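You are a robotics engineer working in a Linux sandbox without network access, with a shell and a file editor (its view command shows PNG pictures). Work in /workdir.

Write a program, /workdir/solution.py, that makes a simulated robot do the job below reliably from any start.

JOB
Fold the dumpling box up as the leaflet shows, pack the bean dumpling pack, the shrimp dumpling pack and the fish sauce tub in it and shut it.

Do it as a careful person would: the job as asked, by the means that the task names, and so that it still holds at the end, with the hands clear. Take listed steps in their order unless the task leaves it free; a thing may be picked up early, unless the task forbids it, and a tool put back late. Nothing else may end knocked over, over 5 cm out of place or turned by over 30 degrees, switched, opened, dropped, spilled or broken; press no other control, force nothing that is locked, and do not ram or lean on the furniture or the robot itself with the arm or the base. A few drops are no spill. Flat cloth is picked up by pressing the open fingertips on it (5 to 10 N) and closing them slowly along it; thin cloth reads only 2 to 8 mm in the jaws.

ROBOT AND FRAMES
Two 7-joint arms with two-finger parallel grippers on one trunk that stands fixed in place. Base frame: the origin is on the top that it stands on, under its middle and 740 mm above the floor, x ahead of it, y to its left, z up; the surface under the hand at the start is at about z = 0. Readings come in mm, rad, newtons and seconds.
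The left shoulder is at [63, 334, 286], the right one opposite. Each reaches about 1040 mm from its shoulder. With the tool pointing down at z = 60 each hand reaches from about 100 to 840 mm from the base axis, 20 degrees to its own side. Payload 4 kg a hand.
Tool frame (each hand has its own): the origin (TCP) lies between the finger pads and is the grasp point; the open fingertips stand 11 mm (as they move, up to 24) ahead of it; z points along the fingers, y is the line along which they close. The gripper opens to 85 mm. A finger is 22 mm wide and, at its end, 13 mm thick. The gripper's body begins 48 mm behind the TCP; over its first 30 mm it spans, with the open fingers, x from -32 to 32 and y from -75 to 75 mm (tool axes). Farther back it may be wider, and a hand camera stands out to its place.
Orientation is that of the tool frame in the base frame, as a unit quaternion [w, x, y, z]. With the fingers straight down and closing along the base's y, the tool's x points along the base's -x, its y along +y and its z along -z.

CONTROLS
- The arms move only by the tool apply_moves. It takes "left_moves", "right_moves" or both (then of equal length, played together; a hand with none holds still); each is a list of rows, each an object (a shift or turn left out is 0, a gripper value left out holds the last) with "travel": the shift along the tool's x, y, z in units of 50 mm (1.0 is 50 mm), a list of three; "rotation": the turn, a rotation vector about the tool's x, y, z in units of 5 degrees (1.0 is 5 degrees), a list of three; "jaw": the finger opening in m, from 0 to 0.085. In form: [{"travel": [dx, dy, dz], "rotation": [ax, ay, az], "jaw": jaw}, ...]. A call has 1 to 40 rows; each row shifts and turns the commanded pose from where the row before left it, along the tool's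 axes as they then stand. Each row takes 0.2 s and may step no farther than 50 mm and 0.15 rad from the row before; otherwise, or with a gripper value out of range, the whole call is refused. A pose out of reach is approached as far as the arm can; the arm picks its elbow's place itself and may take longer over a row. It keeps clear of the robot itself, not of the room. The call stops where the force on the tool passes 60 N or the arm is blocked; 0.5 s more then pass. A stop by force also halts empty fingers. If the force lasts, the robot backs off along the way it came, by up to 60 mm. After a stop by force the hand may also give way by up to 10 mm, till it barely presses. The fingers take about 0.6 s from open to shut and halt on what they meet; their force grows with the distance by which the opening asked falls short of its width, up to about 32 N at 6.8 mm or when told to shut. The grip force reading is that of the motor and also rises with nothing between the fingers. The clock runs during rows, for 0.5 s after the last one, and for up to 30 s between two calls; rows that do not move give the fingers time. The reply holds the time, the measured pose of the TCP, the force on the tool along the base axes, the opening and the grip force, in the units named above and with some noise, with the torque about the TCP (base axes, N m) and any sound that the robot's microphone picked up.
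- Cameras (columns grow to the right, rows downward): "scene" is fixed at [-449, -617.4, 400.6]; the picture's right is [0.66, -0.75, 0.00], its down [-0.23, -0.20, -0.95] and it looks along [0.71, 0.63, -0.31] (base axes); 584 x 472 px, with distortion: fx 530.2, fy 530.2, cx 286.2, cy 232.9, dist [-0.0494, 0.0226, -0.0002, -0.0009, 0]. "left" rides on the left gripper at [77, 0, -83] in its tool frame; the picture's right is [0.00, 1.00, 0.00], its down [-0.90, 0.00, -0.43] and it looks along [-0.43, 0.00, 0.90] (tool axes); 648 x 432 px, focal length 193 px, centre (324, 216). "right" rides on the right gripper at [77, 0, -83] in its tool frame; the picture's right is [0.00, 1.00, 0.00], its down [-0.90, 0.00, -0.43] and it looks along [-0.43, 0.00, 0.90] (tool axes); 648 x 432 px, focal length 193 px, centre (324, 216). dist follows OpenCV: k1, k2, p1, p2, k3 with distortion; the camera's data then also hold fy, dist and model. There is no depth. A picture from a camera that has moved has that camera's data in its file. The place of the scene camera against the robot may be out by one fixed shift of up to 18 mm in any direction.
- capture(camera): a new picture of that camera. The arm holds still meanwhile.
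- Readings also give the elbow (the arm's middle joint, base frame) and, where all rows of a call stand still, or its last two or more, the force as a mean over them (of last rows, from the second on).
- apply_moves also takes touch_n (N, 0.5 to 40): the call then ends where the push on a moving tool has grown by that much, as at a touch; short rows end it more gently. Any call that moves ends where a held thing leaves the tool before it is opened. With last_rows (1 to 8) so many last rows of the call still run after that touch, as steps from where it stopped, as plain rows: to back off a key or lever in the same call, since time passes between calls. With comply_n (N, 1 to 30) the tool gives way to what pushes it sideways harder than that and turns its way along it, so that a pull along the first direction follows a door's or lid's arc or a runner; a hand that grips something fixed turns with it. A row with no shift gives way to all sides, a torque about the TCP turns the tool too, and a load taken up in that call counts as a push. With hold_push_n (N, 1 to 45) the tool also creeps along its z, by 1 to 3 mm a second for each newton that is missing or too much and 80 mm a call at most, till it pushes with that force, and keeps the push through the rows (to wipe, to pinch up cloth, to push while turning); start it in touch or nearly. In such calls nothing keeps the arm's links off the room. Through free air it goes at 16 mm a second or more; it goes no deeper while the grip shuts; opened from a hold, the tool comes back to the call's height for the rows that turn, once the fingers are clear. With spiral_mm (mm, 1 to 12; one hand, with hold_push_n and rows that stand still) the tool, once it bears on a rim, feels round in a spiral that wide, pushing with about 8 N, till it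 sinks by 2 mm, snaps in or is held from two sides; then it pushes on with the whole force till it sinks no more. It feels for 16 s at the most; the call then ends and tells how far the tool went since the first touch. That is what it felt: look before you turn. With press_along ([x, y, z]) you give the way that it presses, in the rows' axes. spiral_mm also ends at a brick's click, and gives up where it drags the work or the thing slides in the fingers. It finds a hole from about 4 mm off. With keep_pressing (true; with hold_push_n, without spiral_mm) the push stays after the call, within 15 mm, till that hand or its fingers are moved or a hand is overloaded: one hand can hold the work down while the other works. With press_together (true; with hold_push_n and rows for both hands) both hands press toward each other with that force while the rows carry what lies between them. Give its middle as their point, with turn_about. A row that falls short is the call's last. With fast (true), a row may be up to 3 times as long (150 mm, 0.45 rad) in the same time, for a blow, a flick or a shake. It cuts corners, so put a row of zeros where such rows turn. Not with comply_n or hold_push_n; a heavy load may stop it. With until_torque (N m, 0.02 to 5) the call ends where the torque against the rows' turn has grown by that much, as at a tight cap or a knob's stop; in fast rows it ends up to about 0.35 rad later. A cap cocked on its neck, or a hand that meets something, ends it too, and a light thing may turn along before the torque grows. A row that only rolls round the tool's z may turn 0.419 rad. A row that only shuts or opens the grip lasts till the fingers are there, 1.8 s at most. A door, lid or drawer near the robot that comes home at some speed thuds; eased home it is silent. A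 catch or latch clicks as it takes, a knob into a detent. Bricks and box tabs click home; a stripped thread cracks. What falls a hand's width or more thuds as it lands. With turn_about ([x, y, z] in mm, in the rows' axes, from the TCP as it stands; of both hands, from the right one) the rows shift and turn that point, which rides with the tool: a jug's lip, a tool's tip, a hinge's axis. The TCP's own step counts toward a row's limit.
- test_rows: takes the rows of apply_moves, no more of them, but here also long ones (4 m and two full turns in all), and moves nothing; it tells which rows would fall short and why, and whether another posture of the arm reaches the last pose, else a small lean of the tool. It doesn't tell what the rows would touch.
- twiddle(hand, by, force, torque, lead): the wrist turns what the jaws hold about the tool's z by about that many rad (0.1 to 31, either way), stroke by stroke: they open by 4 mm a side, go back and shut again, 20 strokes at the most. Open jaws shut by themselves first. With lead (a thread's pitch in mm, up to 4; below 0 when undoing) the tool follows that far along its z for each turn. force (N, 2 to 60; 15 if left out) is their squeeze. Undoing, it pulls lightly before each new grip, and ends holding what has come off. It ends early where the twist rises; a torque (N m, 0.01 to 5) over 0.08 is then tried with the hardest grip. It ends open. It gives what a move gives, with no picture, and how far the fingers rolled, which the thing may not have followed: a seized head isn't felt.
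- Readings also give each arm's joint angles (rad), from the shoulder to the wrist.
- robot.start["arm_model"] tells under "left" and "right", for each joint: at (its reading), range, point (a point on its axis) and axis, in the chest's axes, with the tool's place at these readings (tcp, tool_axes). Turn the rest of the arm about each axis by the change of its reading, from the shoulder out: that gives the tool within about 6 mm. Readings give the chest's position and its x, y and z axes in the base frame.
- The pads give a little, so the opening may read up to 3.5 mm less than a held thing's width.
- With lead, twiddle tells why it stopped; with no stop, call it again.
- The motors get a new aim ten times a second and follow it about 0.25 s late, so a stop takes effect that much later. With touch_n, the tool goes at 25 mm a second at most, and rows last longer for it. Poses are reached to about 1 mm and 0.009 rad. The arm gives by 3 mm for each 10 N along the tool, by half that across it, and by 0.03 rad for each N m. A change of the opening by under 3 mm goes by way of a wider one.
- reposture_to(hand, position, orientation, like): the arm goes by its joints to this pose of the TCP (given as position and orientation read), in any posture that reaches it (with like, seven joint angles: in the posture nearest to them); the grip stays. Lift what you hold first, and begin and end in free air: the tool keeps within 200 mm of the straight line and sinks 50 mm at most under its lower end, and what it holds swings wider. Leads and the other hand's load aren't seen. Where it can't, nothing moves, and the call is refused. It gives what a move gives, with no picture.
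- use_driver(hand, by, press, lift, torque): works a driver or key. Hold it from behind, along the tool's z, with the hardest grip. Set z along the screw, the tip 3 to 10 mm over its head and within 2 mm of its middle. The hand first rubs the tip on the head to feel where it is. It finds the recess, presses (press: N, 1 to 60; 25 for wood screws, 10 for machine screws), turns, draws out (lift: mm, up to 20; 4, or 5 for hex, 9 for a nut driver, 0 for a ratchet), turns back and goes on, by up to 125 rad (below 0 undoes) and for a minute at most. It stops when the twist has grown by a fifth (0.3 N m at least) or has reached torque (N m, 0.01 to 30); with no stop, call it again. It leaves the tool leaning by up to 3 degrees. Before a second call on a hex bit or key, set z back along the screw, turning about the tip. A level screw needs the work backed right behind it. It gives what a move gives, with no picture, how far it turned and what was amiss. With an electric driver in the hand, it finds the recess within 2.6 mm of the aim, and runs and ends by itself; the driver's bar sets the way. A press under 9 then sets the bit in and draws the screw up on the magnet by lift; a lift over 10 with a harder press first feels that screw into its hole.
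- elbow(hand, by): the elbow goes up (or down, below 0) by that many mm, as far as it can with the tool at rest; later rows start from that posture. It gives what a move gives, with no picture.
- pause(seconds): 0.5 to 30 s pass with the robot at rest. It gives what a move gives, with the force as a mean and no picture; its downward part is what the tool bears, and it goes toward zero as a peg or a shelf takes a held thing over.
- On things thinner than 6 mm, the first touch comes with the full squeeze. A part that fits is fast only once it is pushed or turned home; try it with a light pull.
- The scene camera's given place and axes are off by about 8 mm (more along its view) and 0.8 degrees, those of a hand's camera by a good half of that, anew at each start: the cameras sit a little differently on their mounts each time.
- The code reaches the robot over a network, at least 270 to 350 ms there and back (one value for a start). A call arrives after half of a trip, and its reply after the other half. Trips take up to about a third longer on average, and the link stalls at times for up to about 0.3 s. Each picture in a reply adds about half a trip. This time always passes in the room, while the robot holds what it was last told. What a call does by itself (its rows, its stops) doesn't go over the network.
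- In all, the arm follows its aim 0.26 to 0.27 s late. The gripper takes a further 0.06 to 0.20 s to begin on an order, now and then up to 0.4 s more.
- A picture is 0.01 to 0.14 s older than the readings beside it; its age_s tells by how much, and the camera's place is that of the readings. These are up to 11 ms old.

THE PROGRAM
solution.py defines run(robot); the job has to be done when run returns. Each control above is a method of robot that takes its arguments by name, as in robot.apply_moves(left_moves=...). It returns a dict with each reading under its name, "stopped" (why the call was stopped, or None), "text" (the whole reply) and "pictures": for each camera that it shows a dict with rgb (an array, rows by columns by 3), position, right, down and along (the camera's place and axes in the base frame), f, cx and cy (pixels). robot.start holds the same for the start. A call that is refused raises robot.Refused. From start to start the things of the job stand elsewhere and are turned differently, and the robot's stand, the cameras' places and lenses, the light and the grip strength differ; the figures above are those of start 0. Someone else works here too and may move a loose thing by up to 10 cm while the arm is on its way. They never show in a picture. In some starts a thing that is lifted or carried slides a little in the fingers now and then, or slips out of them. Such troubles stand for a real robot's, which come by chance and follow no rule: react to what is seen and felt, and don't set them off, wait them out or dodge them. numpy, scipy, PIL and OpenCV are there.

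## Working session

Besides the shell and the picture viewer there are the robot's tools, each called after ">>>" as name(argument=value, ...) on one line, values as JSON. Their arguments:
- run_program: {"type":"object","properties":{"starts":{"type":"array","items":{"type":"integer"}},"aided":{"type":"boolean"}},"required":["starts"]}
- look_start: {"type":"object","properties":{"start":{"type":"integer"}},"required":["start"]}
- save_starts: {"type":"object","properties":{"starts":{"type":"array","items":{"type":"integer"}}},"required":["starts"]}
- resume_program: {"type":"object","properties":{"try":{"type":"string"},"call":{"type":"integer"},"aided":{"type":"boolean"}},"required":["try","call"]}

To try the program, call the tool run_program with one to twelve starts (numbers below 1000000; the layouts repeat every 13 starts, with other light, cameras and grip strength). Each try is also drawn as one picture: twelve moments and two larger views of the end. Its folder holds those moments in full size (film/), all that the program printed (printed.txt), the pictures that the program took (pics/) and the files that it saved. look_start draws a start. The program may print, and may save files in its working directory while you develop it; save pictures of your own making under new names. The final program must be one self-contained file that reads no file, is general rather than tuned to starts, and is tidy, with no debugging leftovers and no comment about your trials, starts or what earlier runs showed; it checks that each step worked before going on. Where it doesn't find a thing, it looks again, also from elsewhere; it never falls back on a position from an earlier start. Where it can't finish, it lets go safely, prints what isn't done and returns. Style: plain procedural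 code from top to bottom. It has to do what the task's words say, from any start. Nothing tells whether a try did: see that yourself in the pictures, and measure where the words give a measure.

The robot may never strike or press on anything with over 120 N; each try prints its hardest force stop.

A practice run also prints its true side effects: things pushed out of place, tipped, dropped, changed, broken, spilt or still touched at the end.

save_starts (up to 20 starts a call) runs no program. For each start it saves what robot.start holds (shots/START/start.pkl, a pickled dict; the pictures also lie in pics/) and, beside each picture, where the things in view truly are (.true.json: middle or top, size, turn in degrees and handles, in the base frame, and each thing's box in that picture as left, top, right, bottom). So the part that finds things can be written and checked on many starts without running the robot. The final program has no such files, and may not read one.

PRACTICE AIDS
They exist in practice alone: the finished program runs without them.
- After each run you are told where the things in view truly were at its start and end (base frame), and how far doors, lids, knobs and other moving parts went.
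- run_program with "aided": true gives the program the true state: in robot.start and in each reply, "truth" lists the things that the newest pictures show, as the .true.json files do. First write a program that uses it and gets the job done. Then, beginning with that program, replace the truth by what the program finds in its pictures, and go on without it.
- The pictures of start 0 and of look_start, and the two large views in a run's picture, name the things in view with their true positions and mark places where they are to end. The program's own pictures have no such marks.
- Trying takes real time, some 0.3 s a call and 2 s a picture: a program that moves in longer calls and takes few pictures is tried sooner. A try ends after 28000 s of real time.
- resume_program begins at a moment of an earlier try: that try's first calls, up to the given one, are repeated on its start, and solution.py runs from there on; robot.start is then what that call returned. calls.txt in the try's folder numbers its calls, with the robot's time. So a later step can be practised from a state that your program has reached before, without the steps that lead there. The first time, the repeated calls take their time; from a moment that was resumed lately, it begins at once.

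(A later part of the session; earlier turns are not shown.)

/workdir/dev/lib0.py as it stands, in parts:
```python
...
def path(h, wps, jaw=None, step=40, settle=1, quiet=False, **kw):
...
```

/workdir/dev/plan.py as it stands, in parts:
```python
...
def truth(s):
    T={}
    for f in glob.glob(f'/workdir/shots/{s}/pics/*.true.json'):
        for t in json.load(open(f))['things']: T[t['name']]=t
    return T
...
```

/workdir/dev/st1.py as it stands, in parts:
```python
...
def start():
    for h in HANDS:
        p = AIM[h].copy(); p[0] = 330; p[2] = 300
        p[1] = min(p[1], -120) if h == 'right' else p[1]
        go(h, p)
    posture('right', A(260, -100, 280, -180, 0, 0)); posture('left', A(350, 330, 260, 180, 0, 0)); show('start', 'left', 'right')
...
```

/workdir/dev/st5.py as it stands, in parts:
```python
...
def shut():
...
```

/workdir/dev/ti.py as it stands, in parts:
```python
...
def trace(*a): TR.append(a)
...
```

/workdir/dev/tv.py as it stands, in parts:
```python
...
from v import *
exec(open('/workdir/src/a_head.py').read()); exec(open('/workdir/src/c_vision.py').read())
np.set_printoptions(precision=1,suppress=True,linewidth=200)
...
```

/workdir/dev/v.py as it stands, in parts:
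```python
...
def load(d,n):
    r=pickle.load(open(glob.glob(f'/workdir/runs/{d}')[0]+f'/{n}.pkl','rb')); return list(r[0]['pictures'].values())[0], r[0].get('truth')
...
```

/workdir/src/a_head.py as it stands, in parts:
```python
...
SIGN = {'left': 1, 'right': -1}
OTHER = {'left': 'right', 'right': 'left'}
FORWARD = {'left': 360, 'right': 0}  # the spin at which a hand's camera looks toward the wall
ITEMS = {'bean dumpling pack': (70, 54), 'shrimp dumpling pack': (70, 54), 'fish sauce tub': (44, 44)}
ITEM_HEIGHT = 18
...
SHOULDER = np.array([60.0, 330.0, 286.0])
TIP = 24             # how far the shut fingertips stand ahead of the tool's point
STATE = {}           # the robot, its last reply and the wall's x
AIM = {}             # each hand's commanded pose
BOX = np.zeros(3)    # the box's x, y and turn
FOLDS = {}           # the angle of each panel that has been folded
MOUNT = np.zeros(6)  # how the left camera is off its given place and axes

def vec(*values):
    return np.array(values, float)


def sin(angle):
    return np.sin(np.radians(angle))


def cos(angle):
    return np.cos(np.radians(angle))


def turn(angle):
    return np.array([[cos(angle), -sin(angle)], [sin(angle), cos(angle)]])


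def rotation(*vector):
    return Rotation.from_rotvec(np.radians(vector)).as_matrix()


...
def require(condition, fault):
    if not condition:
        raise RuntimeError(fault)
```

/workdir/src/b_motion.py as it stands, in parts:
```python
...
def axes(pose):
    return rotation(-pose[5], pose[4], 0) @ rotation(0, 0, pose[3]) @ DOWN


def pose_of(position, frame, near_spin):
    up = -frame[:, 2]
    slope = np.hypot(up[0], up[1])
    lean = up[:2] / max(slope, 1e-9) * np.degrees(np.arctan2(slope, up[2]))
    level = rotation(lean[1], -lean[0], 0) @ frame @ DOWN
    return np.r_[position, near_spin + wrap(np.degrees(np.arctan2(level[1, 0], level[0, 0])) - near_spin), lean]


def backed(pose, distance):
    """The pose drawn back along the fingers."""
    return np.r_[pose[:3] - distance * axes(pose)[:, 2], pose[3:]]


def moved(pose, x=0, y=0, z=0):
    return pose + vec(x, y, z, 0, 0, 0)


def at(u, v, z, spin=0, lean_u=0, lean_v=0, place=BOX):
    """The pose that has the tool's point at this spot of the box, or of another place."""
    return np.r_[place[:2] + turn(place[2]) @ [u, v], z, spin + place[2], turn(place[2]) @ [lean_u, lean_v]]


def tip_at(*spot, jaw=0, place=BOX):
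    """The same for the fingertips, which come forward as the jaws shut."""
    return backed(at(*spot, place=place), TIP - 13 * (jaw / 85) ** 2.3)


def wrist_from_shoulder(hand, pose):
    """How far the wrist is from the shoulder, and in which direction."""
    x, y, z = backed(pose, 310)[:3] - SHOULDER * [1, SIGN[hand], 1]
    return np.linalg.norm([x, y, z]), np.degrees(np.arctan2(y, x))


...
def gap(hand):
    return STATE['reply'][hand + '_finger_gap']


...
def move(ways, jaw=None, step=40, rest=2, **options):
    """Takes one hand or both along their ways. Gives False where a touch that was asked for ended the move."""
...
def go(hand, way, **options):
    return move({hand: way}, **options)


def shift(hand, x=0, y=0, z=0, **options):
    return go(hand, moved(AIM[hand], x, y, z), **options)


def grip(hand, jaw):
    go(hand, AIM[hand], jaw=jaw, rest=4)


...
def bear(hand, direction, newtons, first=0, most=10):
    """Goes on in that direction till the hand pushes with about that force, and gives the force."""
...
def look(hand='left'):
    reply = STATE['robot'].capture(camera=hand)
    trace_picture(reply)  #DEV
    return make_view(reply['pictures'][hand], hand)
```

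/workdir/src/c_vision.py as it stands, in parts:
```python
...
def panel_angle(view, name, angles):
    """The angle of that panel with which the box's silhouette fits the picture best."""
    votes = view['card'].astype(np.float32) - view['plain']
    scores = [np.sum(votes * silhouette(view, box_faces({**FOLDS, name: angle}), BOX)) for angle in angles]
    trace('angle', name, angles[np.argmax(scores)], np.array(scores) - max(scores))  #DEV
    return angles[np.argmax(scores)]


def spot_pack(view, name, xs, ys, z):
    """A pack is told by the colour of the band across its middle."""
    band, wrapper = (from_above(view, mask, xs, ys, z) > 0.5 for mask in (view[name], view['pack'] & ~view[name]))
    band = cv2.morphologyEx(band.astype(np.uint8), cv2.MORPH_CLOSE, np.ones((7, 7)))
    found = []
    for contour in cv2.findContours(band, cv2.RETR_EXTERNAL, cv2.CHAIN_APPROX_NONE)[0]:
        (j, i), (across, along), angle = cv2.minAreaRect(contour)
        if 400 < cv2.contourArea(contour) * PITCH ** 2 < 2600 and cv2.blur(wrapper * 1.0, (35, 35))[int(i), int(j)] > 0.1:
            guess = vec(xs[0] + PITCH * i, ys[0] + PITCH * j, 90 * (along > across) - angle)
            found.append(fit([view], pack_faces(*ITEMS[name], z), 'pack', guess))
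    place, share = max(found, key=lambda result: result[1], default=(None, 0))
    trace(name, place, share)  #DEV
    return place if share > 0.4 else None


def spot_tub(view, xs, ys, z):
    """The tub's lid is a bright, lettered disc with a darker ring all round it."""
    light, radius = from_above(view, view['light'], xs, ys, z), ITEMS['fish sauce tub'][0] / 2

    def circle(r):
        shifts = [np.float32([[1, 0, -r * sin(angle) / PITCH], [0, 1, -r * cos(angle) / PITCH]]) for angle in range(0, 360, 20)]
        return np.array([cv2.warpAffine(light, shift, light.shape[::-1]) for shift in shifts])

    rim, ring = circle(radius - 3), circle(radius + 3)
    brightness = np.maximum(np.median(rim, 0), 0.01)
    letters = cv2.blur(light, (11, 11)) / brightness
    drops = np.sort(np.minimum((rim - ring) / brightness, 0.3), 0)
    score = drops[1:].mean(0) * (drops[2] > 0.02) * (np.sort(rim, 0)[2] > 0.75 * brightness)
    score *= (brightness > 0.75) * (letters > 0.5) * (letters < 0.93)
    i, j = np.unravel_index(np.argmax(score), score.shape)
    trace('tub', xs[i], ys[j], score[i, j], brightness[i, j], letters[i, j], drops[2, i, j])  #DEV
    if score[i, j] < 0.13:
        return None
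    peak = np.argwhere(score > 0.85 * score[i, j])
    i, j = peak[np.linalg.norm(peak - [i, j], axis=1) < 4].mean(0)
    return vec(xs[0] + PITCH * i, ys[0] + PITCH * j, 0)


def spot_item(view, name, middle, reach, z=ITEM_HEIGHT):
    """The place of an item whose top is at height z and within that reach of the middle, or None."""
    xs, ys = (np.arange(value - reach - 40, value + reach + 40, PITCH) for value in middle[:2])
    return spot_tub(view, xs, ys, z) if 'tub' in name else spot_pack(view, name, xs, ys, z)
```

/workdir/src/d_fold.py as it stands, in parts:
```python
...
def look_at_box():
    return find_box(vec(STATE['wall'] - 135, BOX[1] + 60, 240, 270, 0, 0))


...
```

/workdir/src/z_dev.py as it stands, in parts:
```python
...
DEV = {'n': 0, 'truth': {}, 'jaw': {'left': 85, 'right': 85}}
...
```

```bash
cd /workdir; python3 dev/plan.py; cat dev/dry.py | head -70; python3 - <<'E'
import sys; sys.path.insert(0,'dev'); import plan
for s in range(13):
    T=plan.truth(s)
    print(s, [(n[:6], [round(c) for c in t['centre']], round(t['yaw'])) for n,t in T.items() if 'centre' in t and ('pack' in n or 'tub' in n or n=='dumpling box' or 'leaf' in n)])
E
```

```text
"""dry run: python3 dev/dry.py "body" -> prints moves with small clearance"""
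import sys, glob, inspect
exec(open('/workdir/dev/lib1.py').read())
for f in sorted(glob.glob('/workdir/dev/st?.py')): exec(compile(open(f).read(), f[-6:], 'exec'))
def boxes(j):
    a = 24 - 13 * (j / 85) ** 2.3
    return [(-11, 11, j/2+13, a-38, a), (-14, 14, j/2+30, -48, a-38), (-20, 20, 63+12*j/85, -95, -48), (35, 97, 20, -115, -68), (0, 78, 46, -195, -160)]
CYL = [(38, -150, -72), (45, -345, -150)]
def cloud(j):
    P = []
    for x0, x1, y, z0, z1 in boxes(j):
        P += [(x, yy, z) for x in np.linspace(x0, x1, 4) for yy in np.linspace(-y, y, 9) for z in np.linspace(z0, z1, 4)]
    for r, z0, z1 in CYL: P += [(r*cos(t), r*sin(t), z) for t in range(0, 360, 20) for z in np.arange(z0, z1+1, 19.5)]
    return np.array(P)
def dist(P, j):
    D = []
    for x0, x1, y, z0, z1 in boxes(j):
        q = np.abs(P - [(x0+x1)/2, 0, (z0+z1)/2]) - [(x1-x0)/2, y, (z1-z0)/2]; D.append(np.linalg.norm(np.maximum(q, 0), axis=1) + np.minimum(q.max(1), 0))
    for r, z0, z1 in CYL:
        q = np.c_[np.hypot(P[:, 0], P[:, 1]) - r, np.abs(P[:, 2] - (z0+z1)/2) - (z1-z0)/2]; D.append(np.linalg.norm(np.maximum(q, 0), axis=1) + np.minimum(q.max(1), 0))
    return np.min(D)
LEAF = [285, -18]; LIM = 12
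sys.path.insert(0, '/workdir/dev'); import kin
def joints(h, p):
    side = 1 if h == 'left' else -1
    w = p[:3] - 310 * axes(p)[:, 2] - [60, 330 * side, 286]; az = np.degrees(np.arctan2(w[1], w[0]))
    return kin.ik(h, p[:3], axes(p), [-side * np.radians(az), 0.4, 0, 1.8, 0, 0.9, np.pi - side * np.radians(p[3] - az)])
def links(pts, p): return np.vstack([np.linspace(pts[1], pts[3], 12), np.linspace(pts[3], pts[5], 12), np.linspace(pts[5], p[:3] - 150 * axes(p)[:, 2], 6)])
def check(poses):
    out = {}; W = {h: cloud(JAW[h]) @ axes(p).T + p[:3] for h, p in poses.items()}
    out['hands'] = dist((W['left'] - poses['right'][:3]) @ axes(poses['right']), JAW['right'])
    K = {h: joints(h, p) for h, p in poses.items()}; Lk = {h: links(K[h][2], p) for h, p in poses.items()}
    out['hands'] = min(out['hands'], np.linalg.norm(Lk['left'][:, None] - Lk['right'], axis=2).min() - 95)
    for h, P in W.items():
        p = poses[h]; side = 1 if h == 'left' else -1
        out[h[0]+'-wall'] = WALL - P[:, 0].max()
        out[h[0]+'-col'] = (np.hypot(P[:, 0] - 60, P[:, 1] - 330) - 50).min()
        out[h[0]+'-mast'] = np.maximum(np.hypot(np.maximum(P[:, 0] - 30, 0), P[:, 1]) - 40, P[:, 2] - 120).min()
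        out[h[0]+'-leaf'] = np.max([P[:, 1] - LEAF[1], (LEAF[0] + P[:, 2] * 0.577 - P[:, 0]) * 0.866, P[:, 2] - 265], axis=0).min()
        w = p[:3] - 310 * axes(p)[:, 2] - [60, 330 * side, 286]; az = np.degrees(np.arctan2(w[1], w[0]))
        out[h[0]+'-near'] = np.linalg.norm(w) - 260; out[h[0]+'-far'] = 735 - np.linalg.norm(w)
        out[h[0]+'-j7'] = 182 - abs(np.degrees(K[h][0][6])); out[h[0]+'-j6'] = 122 - abs(np.degrees(K[h][0][5]))
        out[h[0]+'-tab'] = P[:, 2].min() + 18
    return out
def move(ways, jaw={}, step=40, settle=1, **kw):
    ways = {h: np.vstack([AIM[h], w]) for h, w in ways.items()}; worst = {}
    for h in ways:
        if jaw.get(h) is not None: JAW[h] = jaw[h]
    for i in range(len(next(iter(ways.values()))) - 1):
        for t in (0.33, 0.67, 1):
            for h, w in ways.items(): AIM[h] = w[i] + t * (w[i+1] - w[i])
            for k, v in check(AIM).items():
                if k == 'hands' or k[0] in [h[0] for h in ways]: worst[k] = min(worst.get(k, 1e9), v)
    bad = {k: round(v) for k, v in worst.items() if v < LIM}
    if bad: print([f'{f.filename}:{f.lineno}' for f in inspect.stack() if f.filename.startswith('st')][::-1], bad)
    return {'stopped': None}
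def posture(h, p): go(h, p)
def bear(h, d, n, first=0, most=8): go(h, AIM[h] + np.r_[d, 0, 0, 0] * min(first, 3)); return n
def nop(*a, **k): pass
show = snap = true_box = sync = elbow_up = nop
def measured(h): return AIM[h]
def force(h): return np.zeros(3)
AIM.update(left=A(350, 330, 260, 180, 0, 0), right=A(260, -100, 280, -180, 0, 0)); JAW.update(left=0, right=85)
class Rb:
    def pause(s, **k): return {}
S['robot'] = Rb()
exec(sys.argv[1])
0 [('dumpli', [168, 161, 1], -90), ('bean d', [183, -280, 9], 75), ('shrimp', [122, -185, 9], 179), ('fish s', [15, -201, 9], -102), ('leafle', [394, -228, 133], -89)]
1 [('dumpli', [123, 165, 1], -99), ('bean d', [178, -255, 9], 60), ('shrimp', [78, -226, 9], 120), ('fish s', [164, -104, 9], -105), ('leafle', [355, -289, 133], -95)]
2 [('dumpli', [70, 164, 1], -109), ('bean d', [114, -64, 9], -71), ('shrimp', [121, -166, 9], -157), ('fish s', [9, -230, 9], -99), ('leafle', [343, -206, 133], -90)]
3 [('dumpli', [93, 164, 1], -108), ('bean d', [168, -77, 9], 36), ('shrimp', [79, -206, 9], -174), ('fish s', [215, 63, 11], 164), ('leafle', [371, -208, 133], -92)]
4 [('dumpli', [51, 160, 1], -54), ('bean d', [43, -212, 9], 77), ('shrimp', [182, -133, 9], -177), ('fish s', [148, -301, 9], 4), ('leafle', [362, -221, 133], -85)]
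5 [('dumpli', [178, 130, 1], -75), ('bean d', [21, -162, 9], 168), ('shrimp', [146, -169, 9], 118), ('fish s', [162, -319, 9], 122), ('leafle', [379, -280, 133], -95)]
6 [('dumpli', [188, 171, 1], -80), ('bean d', [177, -291, 9], 169), ('shrimp', [179, -102, 9], 48), ('fish s', [183, -201, 9], 3), ('leafle', [380, -280, 133], -92)]
7 [('dumpli', [93, 166, 1], -87), ('bean d', [34, -218, 9], 121), ('shrimp', [172, -230, 9], -20), ('fish s', [198, -25, 9], -121), ('leafle', [355, -297, 133], -93)]
8 [('dumpli', [74, 175, 1], -97), ('bean d', [161, -211, 9], 97), ('shrimp', [18, -190, 9], 109), ('fish s', [140, -99, 9], 84), ('leafle', [387, -250, 133], -93)]
9 [('dumpli', [150, 163, 1], -70), ('bean d', [8, -183, 9], -171), ('shrimp', [190, -103, 9], 21), ('fish s', [102, -209, 9], 138), ('leafle', [370, -218, 133], -92)]
10 [('dumpli', [144, 151, 1], -105), ('bean d', [27, -220, 9], -80), ('shrimp', [147, -188, 9], 92), ('fish s', [236, -163, 9], 120), ('leafle', [397, -276, 133], -90)]
11 [('dumpli', [188, 205, 1], -79), ('bean d', [66, -217, 9], 157), ('shrimp', [113, -58, 9], 48), ('fish s', [206, -122, 9], 9), ('leafle', [394, -143, 133], -91)]
12 [('dumpli', [103, 153, 1], -83), ('bean d', [156, -285, 9], -176), ('shrimp', [110, -155, 9], -179), ('fish s', [203, -127, 9], 0), ('leafle', [387, -228, 133], -89)]
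```

View /workdir/tmp/a.png

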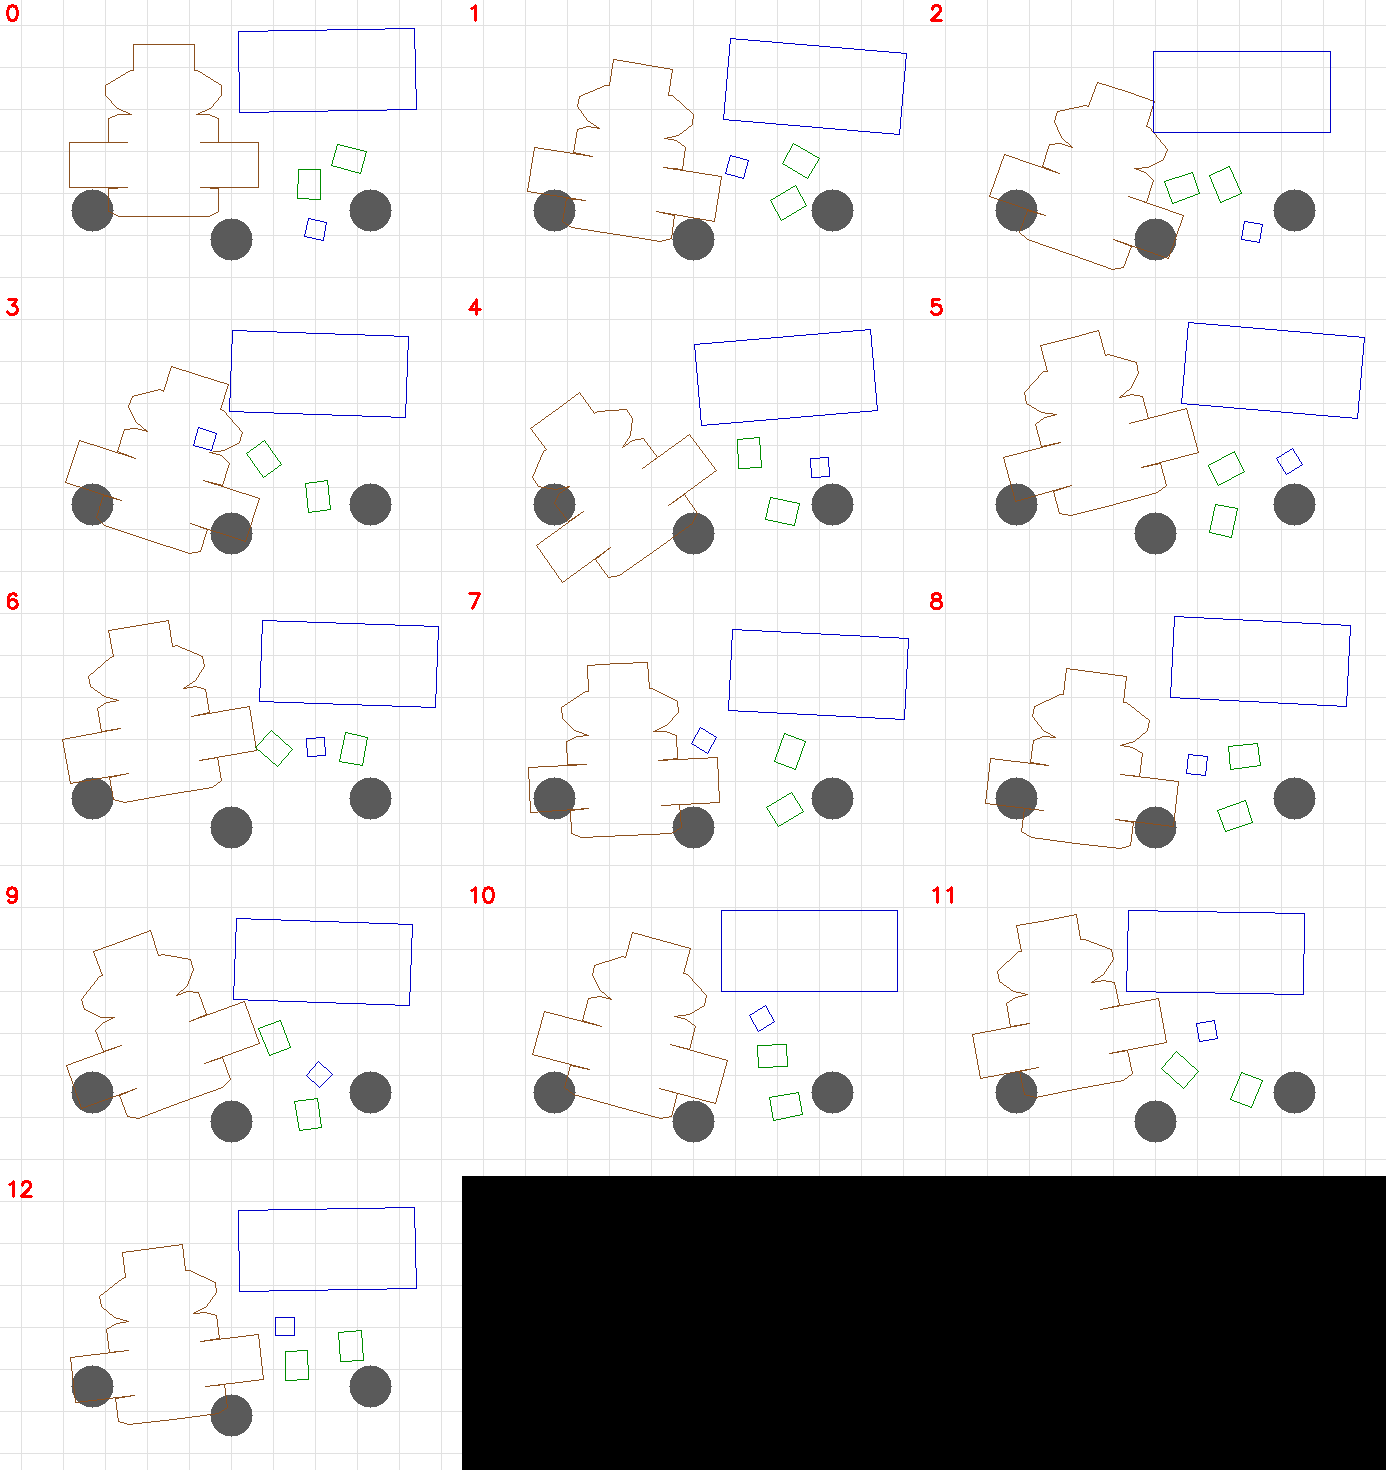

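```bash
cd /workdir; grep -hE "^(grasp|down|bean|shrimp|fish)" runs/03[5-9]*/printed.txt runs/040*/printed.txt | cut -c1-230 | head -14; echo; cut -c1-200 runs/040*/printed.txt | head -70; python3 - <<'E'
import pickle
s=pickle.load(open('/workdir/shots/0/start.pkl','rb'))
print([j['range'] for j in s['arm_model']['left']['joints']] if 'joints' in s['arm_model']['left'] else s['arm_model']['left'])
E
```

```text
bean dumpling pack (183.0, -280.0, 75.0, 70, 54) 29.966758466090056 14 [ 184.2 -275.5   24.5  255.     3.6   13.5]
grasp t425  ([436.0, 345.0, 3.0], 0.0, 2) | l [-264.2 -621.2   26.3] e[-2.4  0.3  1.8] F[ 0.2 -0.1  0.1] g53.5 q[ 0.   1.5 -2.4] 
down t443 bw=83 fw=88 lbe=90 lfe=90 liw=94 low=90 l=6 rbe=90 rfe=90 riw=95 row=90 rwt=84 ([435.0, 346.0, 1.0], 0.0, 0) | l [-2.9  3.9 28.9] e[0. 0. 0.] F[-0.8  1.3  1. ] g53.5 q[-0.   2.3 -2.3] ['stopped in row 6 (left hand): the 
shrimp dumpling pack (122.0, -185.0, 179.0, 70, 54) 36.49622776312029 8 [ 124.7 -185.    23.8  179.     8.    -0.1]
grasp t463  ([435.0, 346.0, 1.0], 0.0, 0) | l [-322.5 -529.6   25.4] e[-1.2  1.4  1.6] F[-0.1  0.1  0.2] g53.7 q[-0.2  1.6 -1.4] 
down t478 bw=83 fw=88 lbe=90 lfe=90 liw=94 llw=1 low=90 l=6 rbe=90 rfe=90 riw=95 row=90 rwt=84 ([435.0, 346.0, 1.0], 0.0, 0) | l [-0.4  1.3 44.7] e[0. 0. 0.] F[ 0.6 -0.2  0.5] g53.7 q[ 0.2  2.2 -2.4] ['stopped in row 6 (left hand)
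fish sauce tub (15.0, -201.0, -102.0, 44, 44) 35.979758435247746 8 [  14.2 -198.2   25.5  -75.    -2.1    7.7]
grasp t500  ([435.0, 346.0, 1.0], 0.0, 0) | l [-430.  -543.8   25.5] e[1.8 0.4 0. ] F[-0.1 -0.   0. ] g43.7 q[-1.   1.7  1.9] 
down t518 bw=83 fw=88 lbe=90 lfe=90 liw=94 llw=1 low=90 l=6 rbe=90 rfe=90 riw=95 row=90 rwt=84 ([435.0, 346.0, 1.0], 0.0, 0) | l [ 0.3 -0.1 62.5] e[0. 0. 0.] F[-0.4 -0.1  0.3] g43.7 q[ 0.3  2.2 -2.4] ['stopped in row 6 (left hand)
down t672 bw=91 fw=83 lbe=90 lfe=90 liw=97 llw=92 low=90 lwt=83 l=90 rfe=90 tf=89 ([445.0, 346.0, 1.0], 0.0, 0) | l [-21.   29.1  94.8] e[ 2.1  1.  -1.5] F[ 0.2 -0.   0.8] g0.1 q[ 0.3  2.2 -1.8] 
down t677 bw=90 fw=83 lbe=90 lfe=90 liw=92 llw=92 low=90 lwt=88 l=90 rfe=90 rwt=84 tf=-11 ([445.0, 344.0, 1.0], 1.0, 0) | l [-20.5  28.1  94.4] e[ 2.5 -0.   1. ] F[ 0.3 -0.5  7.3] g0.1 q[ 0.3  2.2 -1.8] 
down t667 bw=87 fw=90 liw=85 llw=54 low=90 lwt=95 l=2 riw=96 row=90 rwt=84 tf=90 ([439.0, 345.0, 1.0], 0.0, 0) | l [-13.8  33.   91.8] e[ 0.7 -0.1 -1.6] F[-6.2 -0.2  1.8] g0.0 q[ 0.2  2.2 -1.8] 
down t766 bw=90 fw=90 lbe=90 liw=83 llw=92 low=90 lwt=96 l=92 rlw=93 rwt=96 tf=87 ([442.0, 343.0, 1.0], 2.0, 0) | l [-20.4  27.4  92.5] e[ 1.1 -0.7 -0.9] F[-0.7  0.2  5. ] g0.3 q[ 0.5  2.2 -1.7] 

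press 71 t529 bw=83 fw=88 liw=94 lwt=85 l=5 rbe=89 riw=94 row=90 rwt=85 tf=1 ([433.0, 346.0, 1.0], 0.0, 0) | l [ -3.3 -82.9  95.3] e[1.7 0.1 0.8] F[-1.   1.8  6.6] g0.0 q[ 0.6  2.3 -2.8] 
press 69 t530 bw=83 fw=88 liw=94 lwt=85 l=5 rbe=89 riw=92 row=90 rwt=88 tf=1 ([433.0, 346.0, 1.0], 0.0, 0) | l [ -3.2 -82.8  95. ] e[1.8 0.2 2.5] F[-3.1  0.9 12.9] g0.0 q[ 0.5  2.3 -2.7] 
NOTE ['heard: click, click']
press 67 t532 bw=84 fw=88 liw=94 lwt=85 l=5 rbe=90 riw=91 row=90 rwt=88 tf=1 ([434.0, 346.0, 1.0], 0.0, 0) | l [ -3.1 -82.7  94.9] e[1.9 0.3 4.4] F[-4.2  0.6 16. ] g0.0 q[ 0.5  2.3 -2.7] ['heard: clic
press 71 t538 bw=84 fw=88 lbe=89 liw=92 llw=1 low=90 lwt=87 l=5 riw=91 rwt=88 tf=1 ([434.0, 346.0, 1.0], 0.0, 0) | l [-3.7 83.8 95.4] e[1.3 0.8 0.9] F[-1.6 -0.5  7.1] g0.0 q[ 0.5  2.2 -2.1] 
NOTE ['heard: click, click']
press 69 t539 bw=84 fw=88 lbe=90 liw=91 llw=1 low=90 lwt=88 l=5 riw=91 rwt=88 tf=1 ([434.0, 346.0, 1.0], 0.0, 0) | l [-3.6 83.7 95.3] e[1.4 0.7 2.8] F[-3.9  0.1 13.6] g0.0 q[ 0.5  2.2 -2.1] ['heard: c
take t554 bw=84 fw=89 liw=91 low=90 lwt=88 l=6 rbe=90 riw=91 row=90 rwt=88 ([436.0, 346.0, 1.0], 0.0, 0) | r [-52.5 -55.5  70.5] e[1.  0.7 1.9] F[-0.3  0.4  0.3] g2.3 q[ 0.3  0.9 -2.4] 
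half t563 fw=89 lbe=90 liw=91 llw=99 low=90 lwt=88 l=4 rbe=90 riw=91 row=90 rwt=88 ([373.0, 346.0, 1.0], 0.0, 0) | l [ 12.6  99.5 126.5] e[ 1.2 -1.4 -2.4] F[0.1 0.1 0.4] g0.0 q[ 0.6  2.2 -1.5] 
rest t565 bw=87 fw=89 lbe=90 liw=91 llw=50 low=90 lwt=88 rbe=90 riw=91 row=90 rwt=88 ([373.0, 346.0, 1.0], 0.0, 0) 
half again t567 fw=89 lbe=90 liw=91 llw=97 low=90 lwt=88 l=2 rbe=90 riw=91 row=90 rwt=88 ([373.0, 346.0, 1.0], 0.0, 0) 
waited t629 fw=90 lbe=90 liw=91 llw=96 low=90 lwt=88 rbe=90 riw=91 row=90 rwt=88 ([374.0, 345.0, 1.0], 0.0, 0) | l [ 13.  100.7 126.6] e[ 1.6 -0.2 -2.3] F[ 0.   0.4 -0.1] g0.0 q[ 0.6  2.2 -1.6] 
rest t631 bw=87 fw=90 lbe=90 liw=91 llw=55 low=90 lwt=88 rbe=90 riw=91 row=90 rwt=88 ([374.0, 345.0, 1.0], 0.0, 0) 
flat t640 fw=91 lbe=90 liw=91 llw=172 low=90 lwt=88 rbe=90 riw=91 row=90 rwt=88 ([446.0, 345.0, 1.0], 0.0, 0) | l [ 28.3  53.5 124.6] e[-3.2  2.2 -3. ] F[-11.9   5.5   2.5] g0.0 q[ 0.4  2.2 -1.5] | r 
wing t644 bw=90 fw=91 llw=93 lwt=88 rbe=90 riw=91 row=90 rwt=88 tf=2 ([446.0, 345.0, 1.0], 0.0, 0) | l [ 13.5 140.1 179.3] e[ 2.1 -0.8 -1.6] F[ 1.1 -0.6 -0.1] g0.0 q[ 0.6  1.8 -1.8] 
take t654 bw=90 fw=91 lbe=90 liw=82 llw=92 low=90 lwt=97 rbe=90 riw=91 row=90 rwt=88 ([445.0, 345.0, 1.0], 0.0, 0) | l [-53.4  65.2  65.5] e[0.1 0.5 0.1] F[-1.6  0.9 11. ] g2.1 q[ 0.2  2.  -0.4] 
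half t674 fw=91 lbe=90 liw=82 llw=92 low=90 lwt=97 rbe=90 riw=87 rlw=80 row=90 rwt=94 ([373.0, 347.0, 5.0], 0.0, 2) | r [  19.2 -103.7  131.1] e[ 7.9 -5.4  1. ] F[  4.9 -12.7   4.2] g0.0 q[-0.5  1.4  
flat t681 fw=91 lbe=90 liw=83 llw=93 low=90 lwt=97 rbe=90 rlw=172 rwt=96 ([446.0, 345.0, 3.0], 0.0, 1) | r [ 27.6 -46.9 129.2] e[-4.1  1.4  0.5] F[-7.1 -4.5  1.9] g0.0 q[-0.4  1.1  1.6] | l [-52.8  65
wing t685 bw=90 fw=91 lbe=90 liw=83 llw=93 low=90 lwt=97 l=5 rlw=93 rwt=96 ([446.0, 345.0, 3.0], 0.0, 1) | r [  13.2 -137.   182. ] e[ 1.9  1.3 -0.1] F[ 0.6  0.6 -0.5] g0.0 q[-0.6  1.3  1.7] 
tuck pinch t696 bw=85 fw=91 lbe=90 liw=83 llw=93 low=90 lwt=97 l=-2 rlw=93 rwt=96 tf=20 ([365.0, 344.0, 4.0], 0.0, 2) | r [ 60.8 -25.  221.2] e[ 0.3  1.3 -3.8] F[-1.1 -0.1 -0. ] g2.0 q[-0.4  1.1  0.4]
bent t700 bw=85 fw=91 lbe=90 liw=83 llw=92 low=90 lwt=97 l=2 rlw=93 rwt=96 tf=61 ([364.0, 344.0, 4.0], 0.0, 2) | r [ 28.7 -24.7 201.8] e[0.8 1.6 0.8] F[-1.  -2.8  0.6] g2.0 q[ 0.4  1.6 -1.1] 
rest t708 bw=85 fw=90 lbe=90 liw=83 llw=92 low=90 lwt=97 l=2 riw=84 rlw=93 tf=25 ([365.0, 344.0, 3.0], 0.0, 1) | r [ 39.8 -48.9 268.9] e[2.2 3.2 0.3] F[-1.1 -0.5  0.3] g30.4 q[-0.5  1.3  0.1] 
tuck 50 55 t717 bw=85 fw=90 lbe=90 liw=83 llw=92 low=90 lwt=97 l=15 riw=84 rlw=93 tf=38 ([364.0, 344.0, 3.0], 0.0, 1) | r [ 15.5 -26.8 229.6] e[1.1 3.2 0. ] F[ 1.1  0.8 -0.4] g0.0 q[-0.8  1.2  1.5] 
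tuck 58 85 t720 bw=85 fw=90 lbe=90 liw=83 llw=92 low=90 lwt=97 l=19 rlw=93 rwt=96 tf=58 ([364.0, 344.0, 2.0], 0.0, 0) | r [ 12.1 -27.2 206.8] e[0.6 2.7 0.2] F[ 0.3 -0.6  1.8] g0.0 q[-0.7  1.3  1.3] 
tuck 70 98 t721 bw=85 fw=90 lbe=90 liw=83 llw=92 low=90 lwt=97 l=13 rlw=93 rwt=96 tf=90 ([364.0, 344.0, 2.0], 0.0, 0) | r [ 22.5 -27.  197. ] e[-0.3  2.9  1.3] F[-0.8 -0.6  2.6] g0.0 q[-0.7  1.3  1.3]
tucked t724 bw=85 fw=90 lbe=90 liw=83 llw=92 low=90 lwt=97 l=6 riw=84 rwt=96 tf=45 ([364.0, 344.0, 2.0], 0.0, 1) | r [-39.2 -67.6 273.3] e[ 0.5  2.4 -0.2] F[-0.2  0.2 -0.3] g0.0 q[-0.8  1.4  1.4] 
ready t738 fw=90 liw=83 llw=92 low=90 lwt=96 l=7 riw=84 rlw=93 row=90 rwt=96 tf=44 ([380.0, 342.0, 1.0], -5.0, 0) | l [ 88.5  25.1 167.1] e[-1.3 -3.  -2.8] F[-0.4 -0.4  0.5] g0.3 q[ 0.6  2.  -2.1] | r
lid t744 fw=90 liw=83 llw=92 low=90 lwt=96 l=46 riw=84 rlw=93 row=90 rwt=96 tf=44 ([443.0, 342.0, 1.0], 2.0, 0) | l [  0.4  26.7 150.8] e[ 1.8 -1.4 -1.5] F[ 0.7 -0.7  0.6] g0.3 q[ 0.6  2.1 -2. ] | r [
aside t751 bw=90 fw=90 lbe=90 liw=83 llw=92 low=90 lwt=96 l=46 rlw=93 rwt=96 tf=44 ([443.0, 342.0, 1.0], 2.0, 0) 
t2 t755 fw=90 liw=83 llw=92 low=90 lwt=96 l=58 riw=84 rlw=93 row=90 rwt=96 tf=108 ([443.0, 342.0, 1.0], 2.0, 0) | l [  0.3  26.9 150.8] e[ 1.7 -1.2 -1.5] F[0.1 0.1 0.3] g0.3 q[ 0.6  2.1 -2. ] | r [-67
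in 54 t756 fw=90 liw=83 llw=92 low=90 lwt=96 l=58 riw=84 rlw=93 row=90 rwt=96 tf=108 ([443.0, 342.0, 1.0], 2.0, 0) | l [ -3.8  27.2 142.9] e[ 1.5 -0.9 -2.8] F[-0.1  0.1 -0.2] g0.3 q[ 0.5  2.1 -2. ] | 
in 58 t758 fw=90 liw=83 llw=92 low=90 lwt=96 l=58 riw=84 rlw=93 row=90 rwt=96 tf=108 ([443.0, 342.0, 1.0], 2.0, 0) | l [ -7.4  27.5 139.3] e[ 1.2 -0.6 -1.7] F[ 0.1  0.1 -0.2] g0.3 q[ 0.5  2.1 -1.9] | 
in 62 t760 fw=90 liw=83 llw=92 low=90 lwt=96 l=60 riw=84 rlw=93 row=90 rwt=96 tf=108 ([442.0, 343.0, 1.0], 2.0, 0) | l [-10.5  28.1 134.6] e[ 1.  -0.  -1.5] F[1.9 0.  1.2] g0.3 q[ 0.5  2.2 -1.9] | r [
in 66 t761 fw=90 liw=83 llw=92 low=90 lwt=96 l=64 riw=84 rlw=93 row=90 rwt=96 tf=108 ([442.0, 343.0, 1.0], 2.0, 0) | l [-12.8  27.5 129.8] e[ 1.3 -0.6 -1.2] F[0.5 1.2 2.4] g0.3 q[ 0.5  2.2 -1.9] | r [
r off t763 bw=90 fw=90 lbe=90 liw=83 llw=92 low=90 lwt=96 l=65 rlw=93 rwt=96 tf=106 ([442.0, 343.0, 1.0], 2.0, 0) 
down t766 bw=90 fw=90 lbe=90 liw=83 llw=92 low=90 lwt=96 l=92 rlw=93 rwt=96 tf=87 ([442.0, 343.0, 1.0], 2.0, 0) | l [-20.4  27.4  92.5] e[ 1.1 -0.7 -0.9] F[-0.7  0.2  5. ] g0.3 q[ 0.5  2.2 -1.7] 
a86 t768 bw=90 fw=90 lbe=90 liw=83 llw=92 low=90 lwt=96 l=92 rlw=93 rwt=96 tf=87 ([442.0, 343.0, 1.0], 2.0, 0) 
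up t771 fw=90 lbe=90 liw=83 llw=92 low=90 lwt=96 l=92 riw=84 rlw=93 rwt=96 tf=87 ([442.0, 343.0, 1.0], 2.0, 0) | l [-20.2  27.3 163.1] e[ 1.1 -0.8 -0.3] F[ 0.5  0.3 -0.3] g0.3 q[ 0.6  2.1 -2. ] 
later t792 fw=90 lbe=90 liw=83 llw=92 low=90 lwt=96 l=92 riw=84 rlw=93 rwt=96 tf=87 ([442.0, 343.0, 1.0], 2.0, 0) 
{'at': [0.62588, 0.33894, -0.1597, 1.6256, 0.05725, 1.18159, 2.3431], 'range': [[-3.05433, 3.05433], [-2.19911, 2.19911], [-3.05433, 3.05433], [0.03491, 2.53073], [-3.05433, 3.05433], [-2.04204, 2.04204], [-3.05433, 3.05433]], 'point': [[60.0, 330.0, -128.3], [63.1, 334.4, 0.0], [123.6, 298.6, 198.5], [175.8, 253.0, 397.2], [305.9, 110.4, 318.5], [374.2, 40.1, 278.3], [374.1, 39.9, 110.8]], 'axis': [[0.0, 0.0, -1.0], [0.5858, 0.8105, 0.0], [0.2694, -0.1947, 0.9431], [0.6999, 0.7123, -0.0529], [0.6457, -0.6627, -0.3794], [0.7162, 0.6979, 0.0], [0.0001, 0.0, -1.0]], 'slides': [False, False, False, False, False, False, False], 'tcp': [374.1, 39.9, -31.2], 'tool_axes': [[-1.0, -0.0001, -0.0001], [-0.0001, 1.0, 0.0], [0.0001, 0.0, -1.0]]}
```

```bash
cd /workdir; python3 - <<'E'
import re
p='src/b_motion.py'; s=open(p).read()
s=s.replace('''def tip_at(*spot, jaw=0, place=BOX):
    """The same for the fingertips, which come forward as the jaws shut."""
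    return backed(at(*spot, place=place), TIP - 13 * (jaw / 85) ** 2.3)
''','''def tip_length(jaw):
    """The fingertips come forward as the jaws shut."""
    return TIP - 13 * (jaw / 85) ** 2.3


def tip_at(*spot, jaw=0, place=BOX):
    return backed(at(*spot, place=place), tip_length(jaw))


def touching(spot, normal, *attitude):
    """The pose in which the shut fingertips lie on a face of the box that has this outward normal."""
    reach = abs(normal @ axes(vec(0, 0, 0, *attitude))[:, :2]) @ [11, 13]
    return tip_at(*spot + reach * normal, *attitude)
''')
open(p,'w').write(s)
p='src/c_vision.py'; s=open(p).read()
old=s[s.index('def spot_pack'):s.index('def spot_tub')]
open('dev/old/spot_pack_fit.txt','w').write(old)
E
cat > src/e_pack.py <<'E'


# ---------------------------------------------------------------- packing

def hand_points(jaw):
    """Points on the outside of a hand, with its camera and wrist, in the tool's frame."""
    tip = tip_length(jaw)
    plates = [(-11, 11, jaw / 2, tip), (-11, 11, jaw / 2 + 13, tip), (-14, 14, jaw / 2 + 30, -25), (-20, 20, 75, -50),
              (-20, 20, 75, -80), (35, 97, 20, -68), (35, 97, 20, -115), (0, 78, 46, -160), (0, 78, 46, -195)]
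    points = [(x, s * y, z) for x0, x1, y, z in plates for x in np.linspace(x0, x1, 3) for s in (-1, 1)]
    return np.array(points + [(48 * cos(a), 48 * sin(a), z) for z in range(-310, -100, 50) for a in range(0, 360, 30)])


def clearance(pose, others):
    """How far the open left hand stays from the right arm's base, the mast, the leaflet and the other items."""
    x, y, z = (hand_points(85) @ axes(pose).T + pose[:3]).T
    gaps = [np.hypot(x - SHOULDER[0], y + SHOULDER[1]) - np.interp(z, [170, 230], [50, 70]),
            np.hypot(x + 10, y) - 50, np.maximum(np.hypot(np.maximum(x - 30, 0), y) - 40, z - 120),
            np.max([y - 70, (STATE['wall'] - 225 - x) * cos(30) + z * sin(30), z - 265], axis=0)]
    for name, place in others.items():
        outside = abs((np.c_[x, y] - place[:2]) @ turn(place[2])) - vec(*ITEMS[name]) / 2
        gaps.append(np.maximum(outside.max(1), z - ITEM_HEIGHT) + 8)
    return np.min(gaps)


def hub(spin, z=170):
    """A pose among the items in which the left hand can turn freely."""
    return vec(180, -90, z, spin, 0, 0)


def choose_grasp(name, items):
    """The grasp with the most room and the least lean: its pose, its lean and the width that it spans."""
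    others = {other: place for other, place in items.items() if other != name}
    options = []
    for spin in range(-360, 361, 15 if 'tub' in name else 90):
        width = ITEMS[name][spin % 180 == 0]
        for lean in (7, 13, 19, 25, 31):
            pose = tip_at(0, 0, 3.5 + 11 * sin(lean), spin, -lean, jaw=width, place=items[name])
            distance, heading = wrist_from_shoulder('left', pose)
            if 8 < pose[3] - heading < 352 and 280 < distance < 720:
                way = [*np.linspace(hub(pose[3]), backed(pose, 100), 4), backed(pose, 50), pose]
                room = min(clearance(step, others) for step in way)
                options.append((min(room, 25) - 0.5 * lean - 0.4 * width, room, pose, lean, width))
    options = [option for option in options if option[1] > 0]
    require(options, f'there is no room to grasp the {name}')
    trace('grasp', max(options, key=lambda option: option[0]))  #DEV
    return max(options, key=lambda option: option[0])[2:]


def spot_items(view, middle, reach):
    places = {name: spot_item(view, name, middle, reach) for name in ITEMS if name not in PACKED}
    return {name: place for name, place in places.items() if place is not None}


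def find_items(name):
    """The places of the items on the table, from the first view that shows the named one, if any does."""
    for x, y, spin in ((160, -140, 0), (170, -90, 90), (190, -200, 200), (270, 110, 0), (270, 110, 200)):
        go('left', vec(x, y, 240, spin, 0, 0), jaw=85)
        items = spot_items(look(), (170, -80), 310)
        if name in items:
            break
    return items


def holds(width):
    return abs(gap('left') - width) < 5


def pick_up(name, items):
    """Takes a last look from just above the item and lifts it. Gives the grasp's lean and width, or None."""
    pose = choose_grasp(name, items)[0]
    go('left', [hub(AIM['left'][3], 200), hub(pose[3]), backed(pose, 100)], jaw=85)
    seen = spot_items(look(), items[name], 110)
    if name not in seen:
        return None
    pose, lean, width = choose_grasp(name, {**items, **seen})
    if np.linalg.norm(backed(pose, 100) - AIM['left']) > 20:
        go('left', [hub(AIM['left'][3]), hub(pose[3])])
    go('left', [backed(pose, 100), backed(pose, 45)])
    if go('left', pose, step=5, touch_n=4):
        grip('left', width - 8)
    grasped = holds(width) and np.linalg.norm(AIM['left'] - pose) < 5
    go('left', backed(AIM['left'], 60), jaw=None if grasped else 85, step=15)
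    go('left', [backed(pose, 100), hub(pose[3], 130)], step=25)
    return (lean, width) if grasped and holds(width) else None


def set_down(place, level, spin, lean, width):
    """Lowers the held item onto what lies at that level and lets go, unless it was lost on the way."""
    pose = tip_at(0, 0, level + 3.5 + 11 * sin(lean), spin, -lean, jaw=width, place=place)
    go('left', moved(pose, z=95 - level), step=20)
    if holds(width):
        go('left', moved(pose, z=14), step=15, rest=0)
        go('left', pose, step=3, touch_n=3)
        grip('left', min(width + 12, 85))
        go('left', moved(pose, z=95 - level), step=20, rest=0)


def park_right_hand():
    go('right', [np.r_[300, AIM['right'][1], 330, AIM['right'][3], 0, 0], vec(300, -200, 330, -180, 0, 0),
                 vec(330, -540, 330, -180, 0, 0)])


def clear_blank():
    """An item that lies on the blank is put on the table beside it."""
    for name in ITEMS:
        pass


def lies_in_box(name, level):
    for u, spin in ((-25, 350), (-10, 270)):
        go('left', at(u, 0, 170, spin, -10), jaw=85)
        if spot_item(look(), name, BOX, 60, level + ITEM_HEIGHT) is not None:
            return True
    return False


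def pack_item(name):
    """Stacks the item in the middle of the box."""
    level = 2 + ITEM_HEIGHT * len(PACKED)
    gate = [vec(220, 110, 130, 230, 0, 0), vec(STATE['wall'] - 130, BOX[1] - 160, 130, 300, 0, 0)]
    for _ in range(5):
        items = find_items(name)
        grasp = pick_up(name, items) if name in items else None
        if grasp or name not in items:
            go('left', [hub(AIM['left'][3], AIM['left'][2]), hub(180, 130)] + gate, step=30, rest=0)
            if grasp:
                set_down(np.r_[at(3, 0, 0)[:2], BOX[2]], level, 352, min(grasp[0], 18 + level / 3), grasp[1])
            if lies_in_box(name, level):
                PACKED.append(name)
                return
            go('left', moved(gate[1], z=80), rest=0)
    raise RuntimeError(f'the {name} could not be put in the box')


def pack_items():
    park_right_hand()
    for name in ITEMS:
        go('left', vec(STATE['wall'] - 150, BOX[1] - 150, 240, 240, 0, 0), rest=0)
        pack_item(name)
    look_at_box()
E
cat > src/f_shut.py <<'E'


# ---------------------------------------------------------------- shutting

def steady_box(hand):
    """Pinches the front wall from the side, so that the hand is out of the lid's way."""
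    pose = tip_at(-53.5, SIGN[hand] * 48, 51, SIGN[hand] * 270, 0, SIGN[hand] * 35)
    go(hand, [at(-90, SIGN[hand] * 170, 200, spin) for spin in (AIM[hand][3], SIGN[hand] * 270)] + [backed(pose, 80)], jaw=40)
    go(hand, pose, step=20)
    grip(hand, 0)
    require(gap(hand) > 1, 'the front wall could not be gripped')


def release_box(hand):
    grip(hand, 30)
    go(hand, backed(AIM[hand], 90), rest=0)


def slide_box(off_wall, *hands):
    forward = STATE['wall'] - 54 - off_wall - BOX[0]
    move({hand: moved(AIM[hand], x=forward) for hand in hands}, step=15)
    BOX[0] += forward


def crease_wing(hand):
    """Sweeps a wing forward and presses it flat on the lid, against the wall, so that it stays square to the lid."""
    s, holder = SIGN[hand], OTHER[hand]

    def behind(angle, off=0, z=108):
        normal, radius = vec(cos(angle), s * sin(angle), 0), np.interp(angle, [0, 180], [46, 32])
        hinge = vec(np.interp(angle, [0, 40], [68, 53.5]), s * 77.5, z)
        return touching(hinge + radius * vec(-sin(angle), s * cos(angle), 0) + (1 + off) * normal, normal,
                        FORWARD[hand], np.interp(angle, [60, 180], [-12, -25]), s * 23)

    slide_box(80, holder)
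    go(hand, [at(-40, s * 180, 210, AIM[hand][3]), at(-40, s * 180, 210, FORWARD[hand]),
              moved(behind(0, 12, 190), y=s * 45), moved(behind(0, 12), y=s * 30)], jaw=0)
    go(hand, [behind(0, 10)] + [behind(angle) for angle in range(10, 91, 10)], step=10)
    slide_box(0, hand, holder)
    shift(holder, x=2, rest=0)
    go(hand, [behind(angle) for angle in range(100, 171, 10)] + [behind(178, 2)], step=10, rest=0)
    bear(hand, (1, 0, 0), 11, 1, 8)
    go(hand, [behind(angle, 4) for angle in (160, 140, 120, 100)] + [behind(90, 30), behind(90, 40, 170)], step=20, rest=0)
    shift(holder, x=-2, rest=0)
    FOLDS[hand + ' wing'] = 90


def crease_wings():
    go('right', [vec(300, -200, 330, -180, 0, 0), vec(STATE['wall'] - 170, BOX[1] - 190, 300, -225, 0, 0)], rest=0)
    go('left', at(-40, 180, 210, 300), rest=0)
    steady_box('right')
    crease_wing('left')
    steady_box('left')
    release_box('right')
    crease_wing('right')


def lid_spot(v, lid, along, tuck=0, down=0):
    """A spot so far along the lid and down the tuck flap, on their outside, when they stand at these angles."""
    u, z = vec(53.5, 68) + turn(lid) @ (vec(0, along) + turn(tuck) @ vec(1, down))
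    return vec(u, v, z)


def on_lid(lid, off=0):
    normal = vec(cos(lid), 0, sin(lid))
    return touching(lid_spot(25, lid, 78) + off * normal, normal, 360, -12, 20)


def on_tuck(lid, tuck, off=0):
    normal = vec(cos(lid + tuck), 0, sin(lid + tuck))
    return touching(lid_spot(-20, lid, 104.5, tuck, 44) + off * normal, normal, 0, np.interp(lid + tuck, [20, 98], [-12, -22]), -25)


def crease_tuck_flap():
    """Pinches the tuck flap and bends it forward, not so far that it loses the spring that will hold the lid."""
    def pinching(tuck, back=0, tilt=None):
        frame = rotation(0, 7 - tuck if tilt is None else tilt, 0) @ axes(vec(0, 0, 0, -90, 0, -28))
        return backed(pose_of(at(*lid_spot(-15, -7, 104.5, tuck, 34) + [8, 0, 0])[:3], frame, -90), TIP + back)

    slide_box(85, 'left')
    go('right', [at(-20, -170, 260, AIM['right'][3], 0, -15), at(-20, -170, 260, -90, 0, -15), pinching(15, 60, -20)], jaw=60)
    go('right', pinching(15, 0, -20))
    go('right', pinching(22), jaw=0, rest=4)
    require(gap('right') > 1, 'the tuck flap could not be gripped')
    go('right', [pinching(tuck) for tuck in range(25, 66, 5)], step=10)
    go('right', [pinching(tuck) for tuck in (50, 40, 28)], rest=0)
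    grip('right', 30)
    go('right', pinching(28, 55), rest=0)


def shut_lid():
    """One finger curls the tuck flap in behind the front wall while another brings the lid down."""
    go('right', [moved(on_tuck(-11, 31, 12), -10, -10, 45), on_tuck(-11, 31, 12)], jaw=0)
    go('right', [on_tuck(*angles) for angles in ((-8, 33), (0, 38), (8, 48), (13, 62), (16, 78))], step=8)
    slide_box(0, 'left', 'right')
    release_box('left')
    go('right', [on_tuck(25, 85), on_tuck(35, 90)], step=8)
    go('left', [at(-40, 190, 220, 270, 0, 20), at(-40, 190, 220, 360, 0, 20), moved(on_lid(35, 8), y=50, z=60), on_lid(35, 8)], jaw=0)
    steps = ((38, 92), (45, 97), (52, 103), (58, 108))
    for lid, tuck in steps:  #DEV
        move({'left': on_lid(lid), 'right': on_tuck(lid, tuck)}, step=6)  #DEV
    go('left', on_lid(67), step=3)
    shift('right', -60, -30, 10, rest=0)
    go('left', [on_lid(lid) for lid in (72, 78, 84, 89)], step=6, rest=0)
    bear('left', (0, 0, -1), 6, 1, 8)
    shift('left', z=12, step=3, rest=0)
    go('left', backed(AIM['left'], 70), rest=0)
    FOLDS.update({'lid': 90, 'tuck flap': 90})
    go('right', at(-120, -190, 220, -90), rest=0)
    view = look_at_box()
    return panel_angle(view, 'lid', range(30, 91, 5))
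E
sed -i "s/^MOUNT = np.zeros(6)/PACKED = []          # the items that are in the box\nMOUNT = np.zeros(6)/" src/a_head.py
grep -n "MARK\|PIC" runs/045_start11/log.txt | tail -5; tail -3 runs/045_start11/log.txt | cut -c1-250
```

```text
167:MARK 141 fold_front_ears
184:MARK 157 fold_sides
218:#190 PIC fold_sides/look_at_box/find_box
249:#219 PIC fold_sides/look_at_box/find_box
251:MARK 219 end
#219 PIC fold_sides/look_at_box/find_box
  >> box [445.2 347.   -0.3]
MARK 219 end
```

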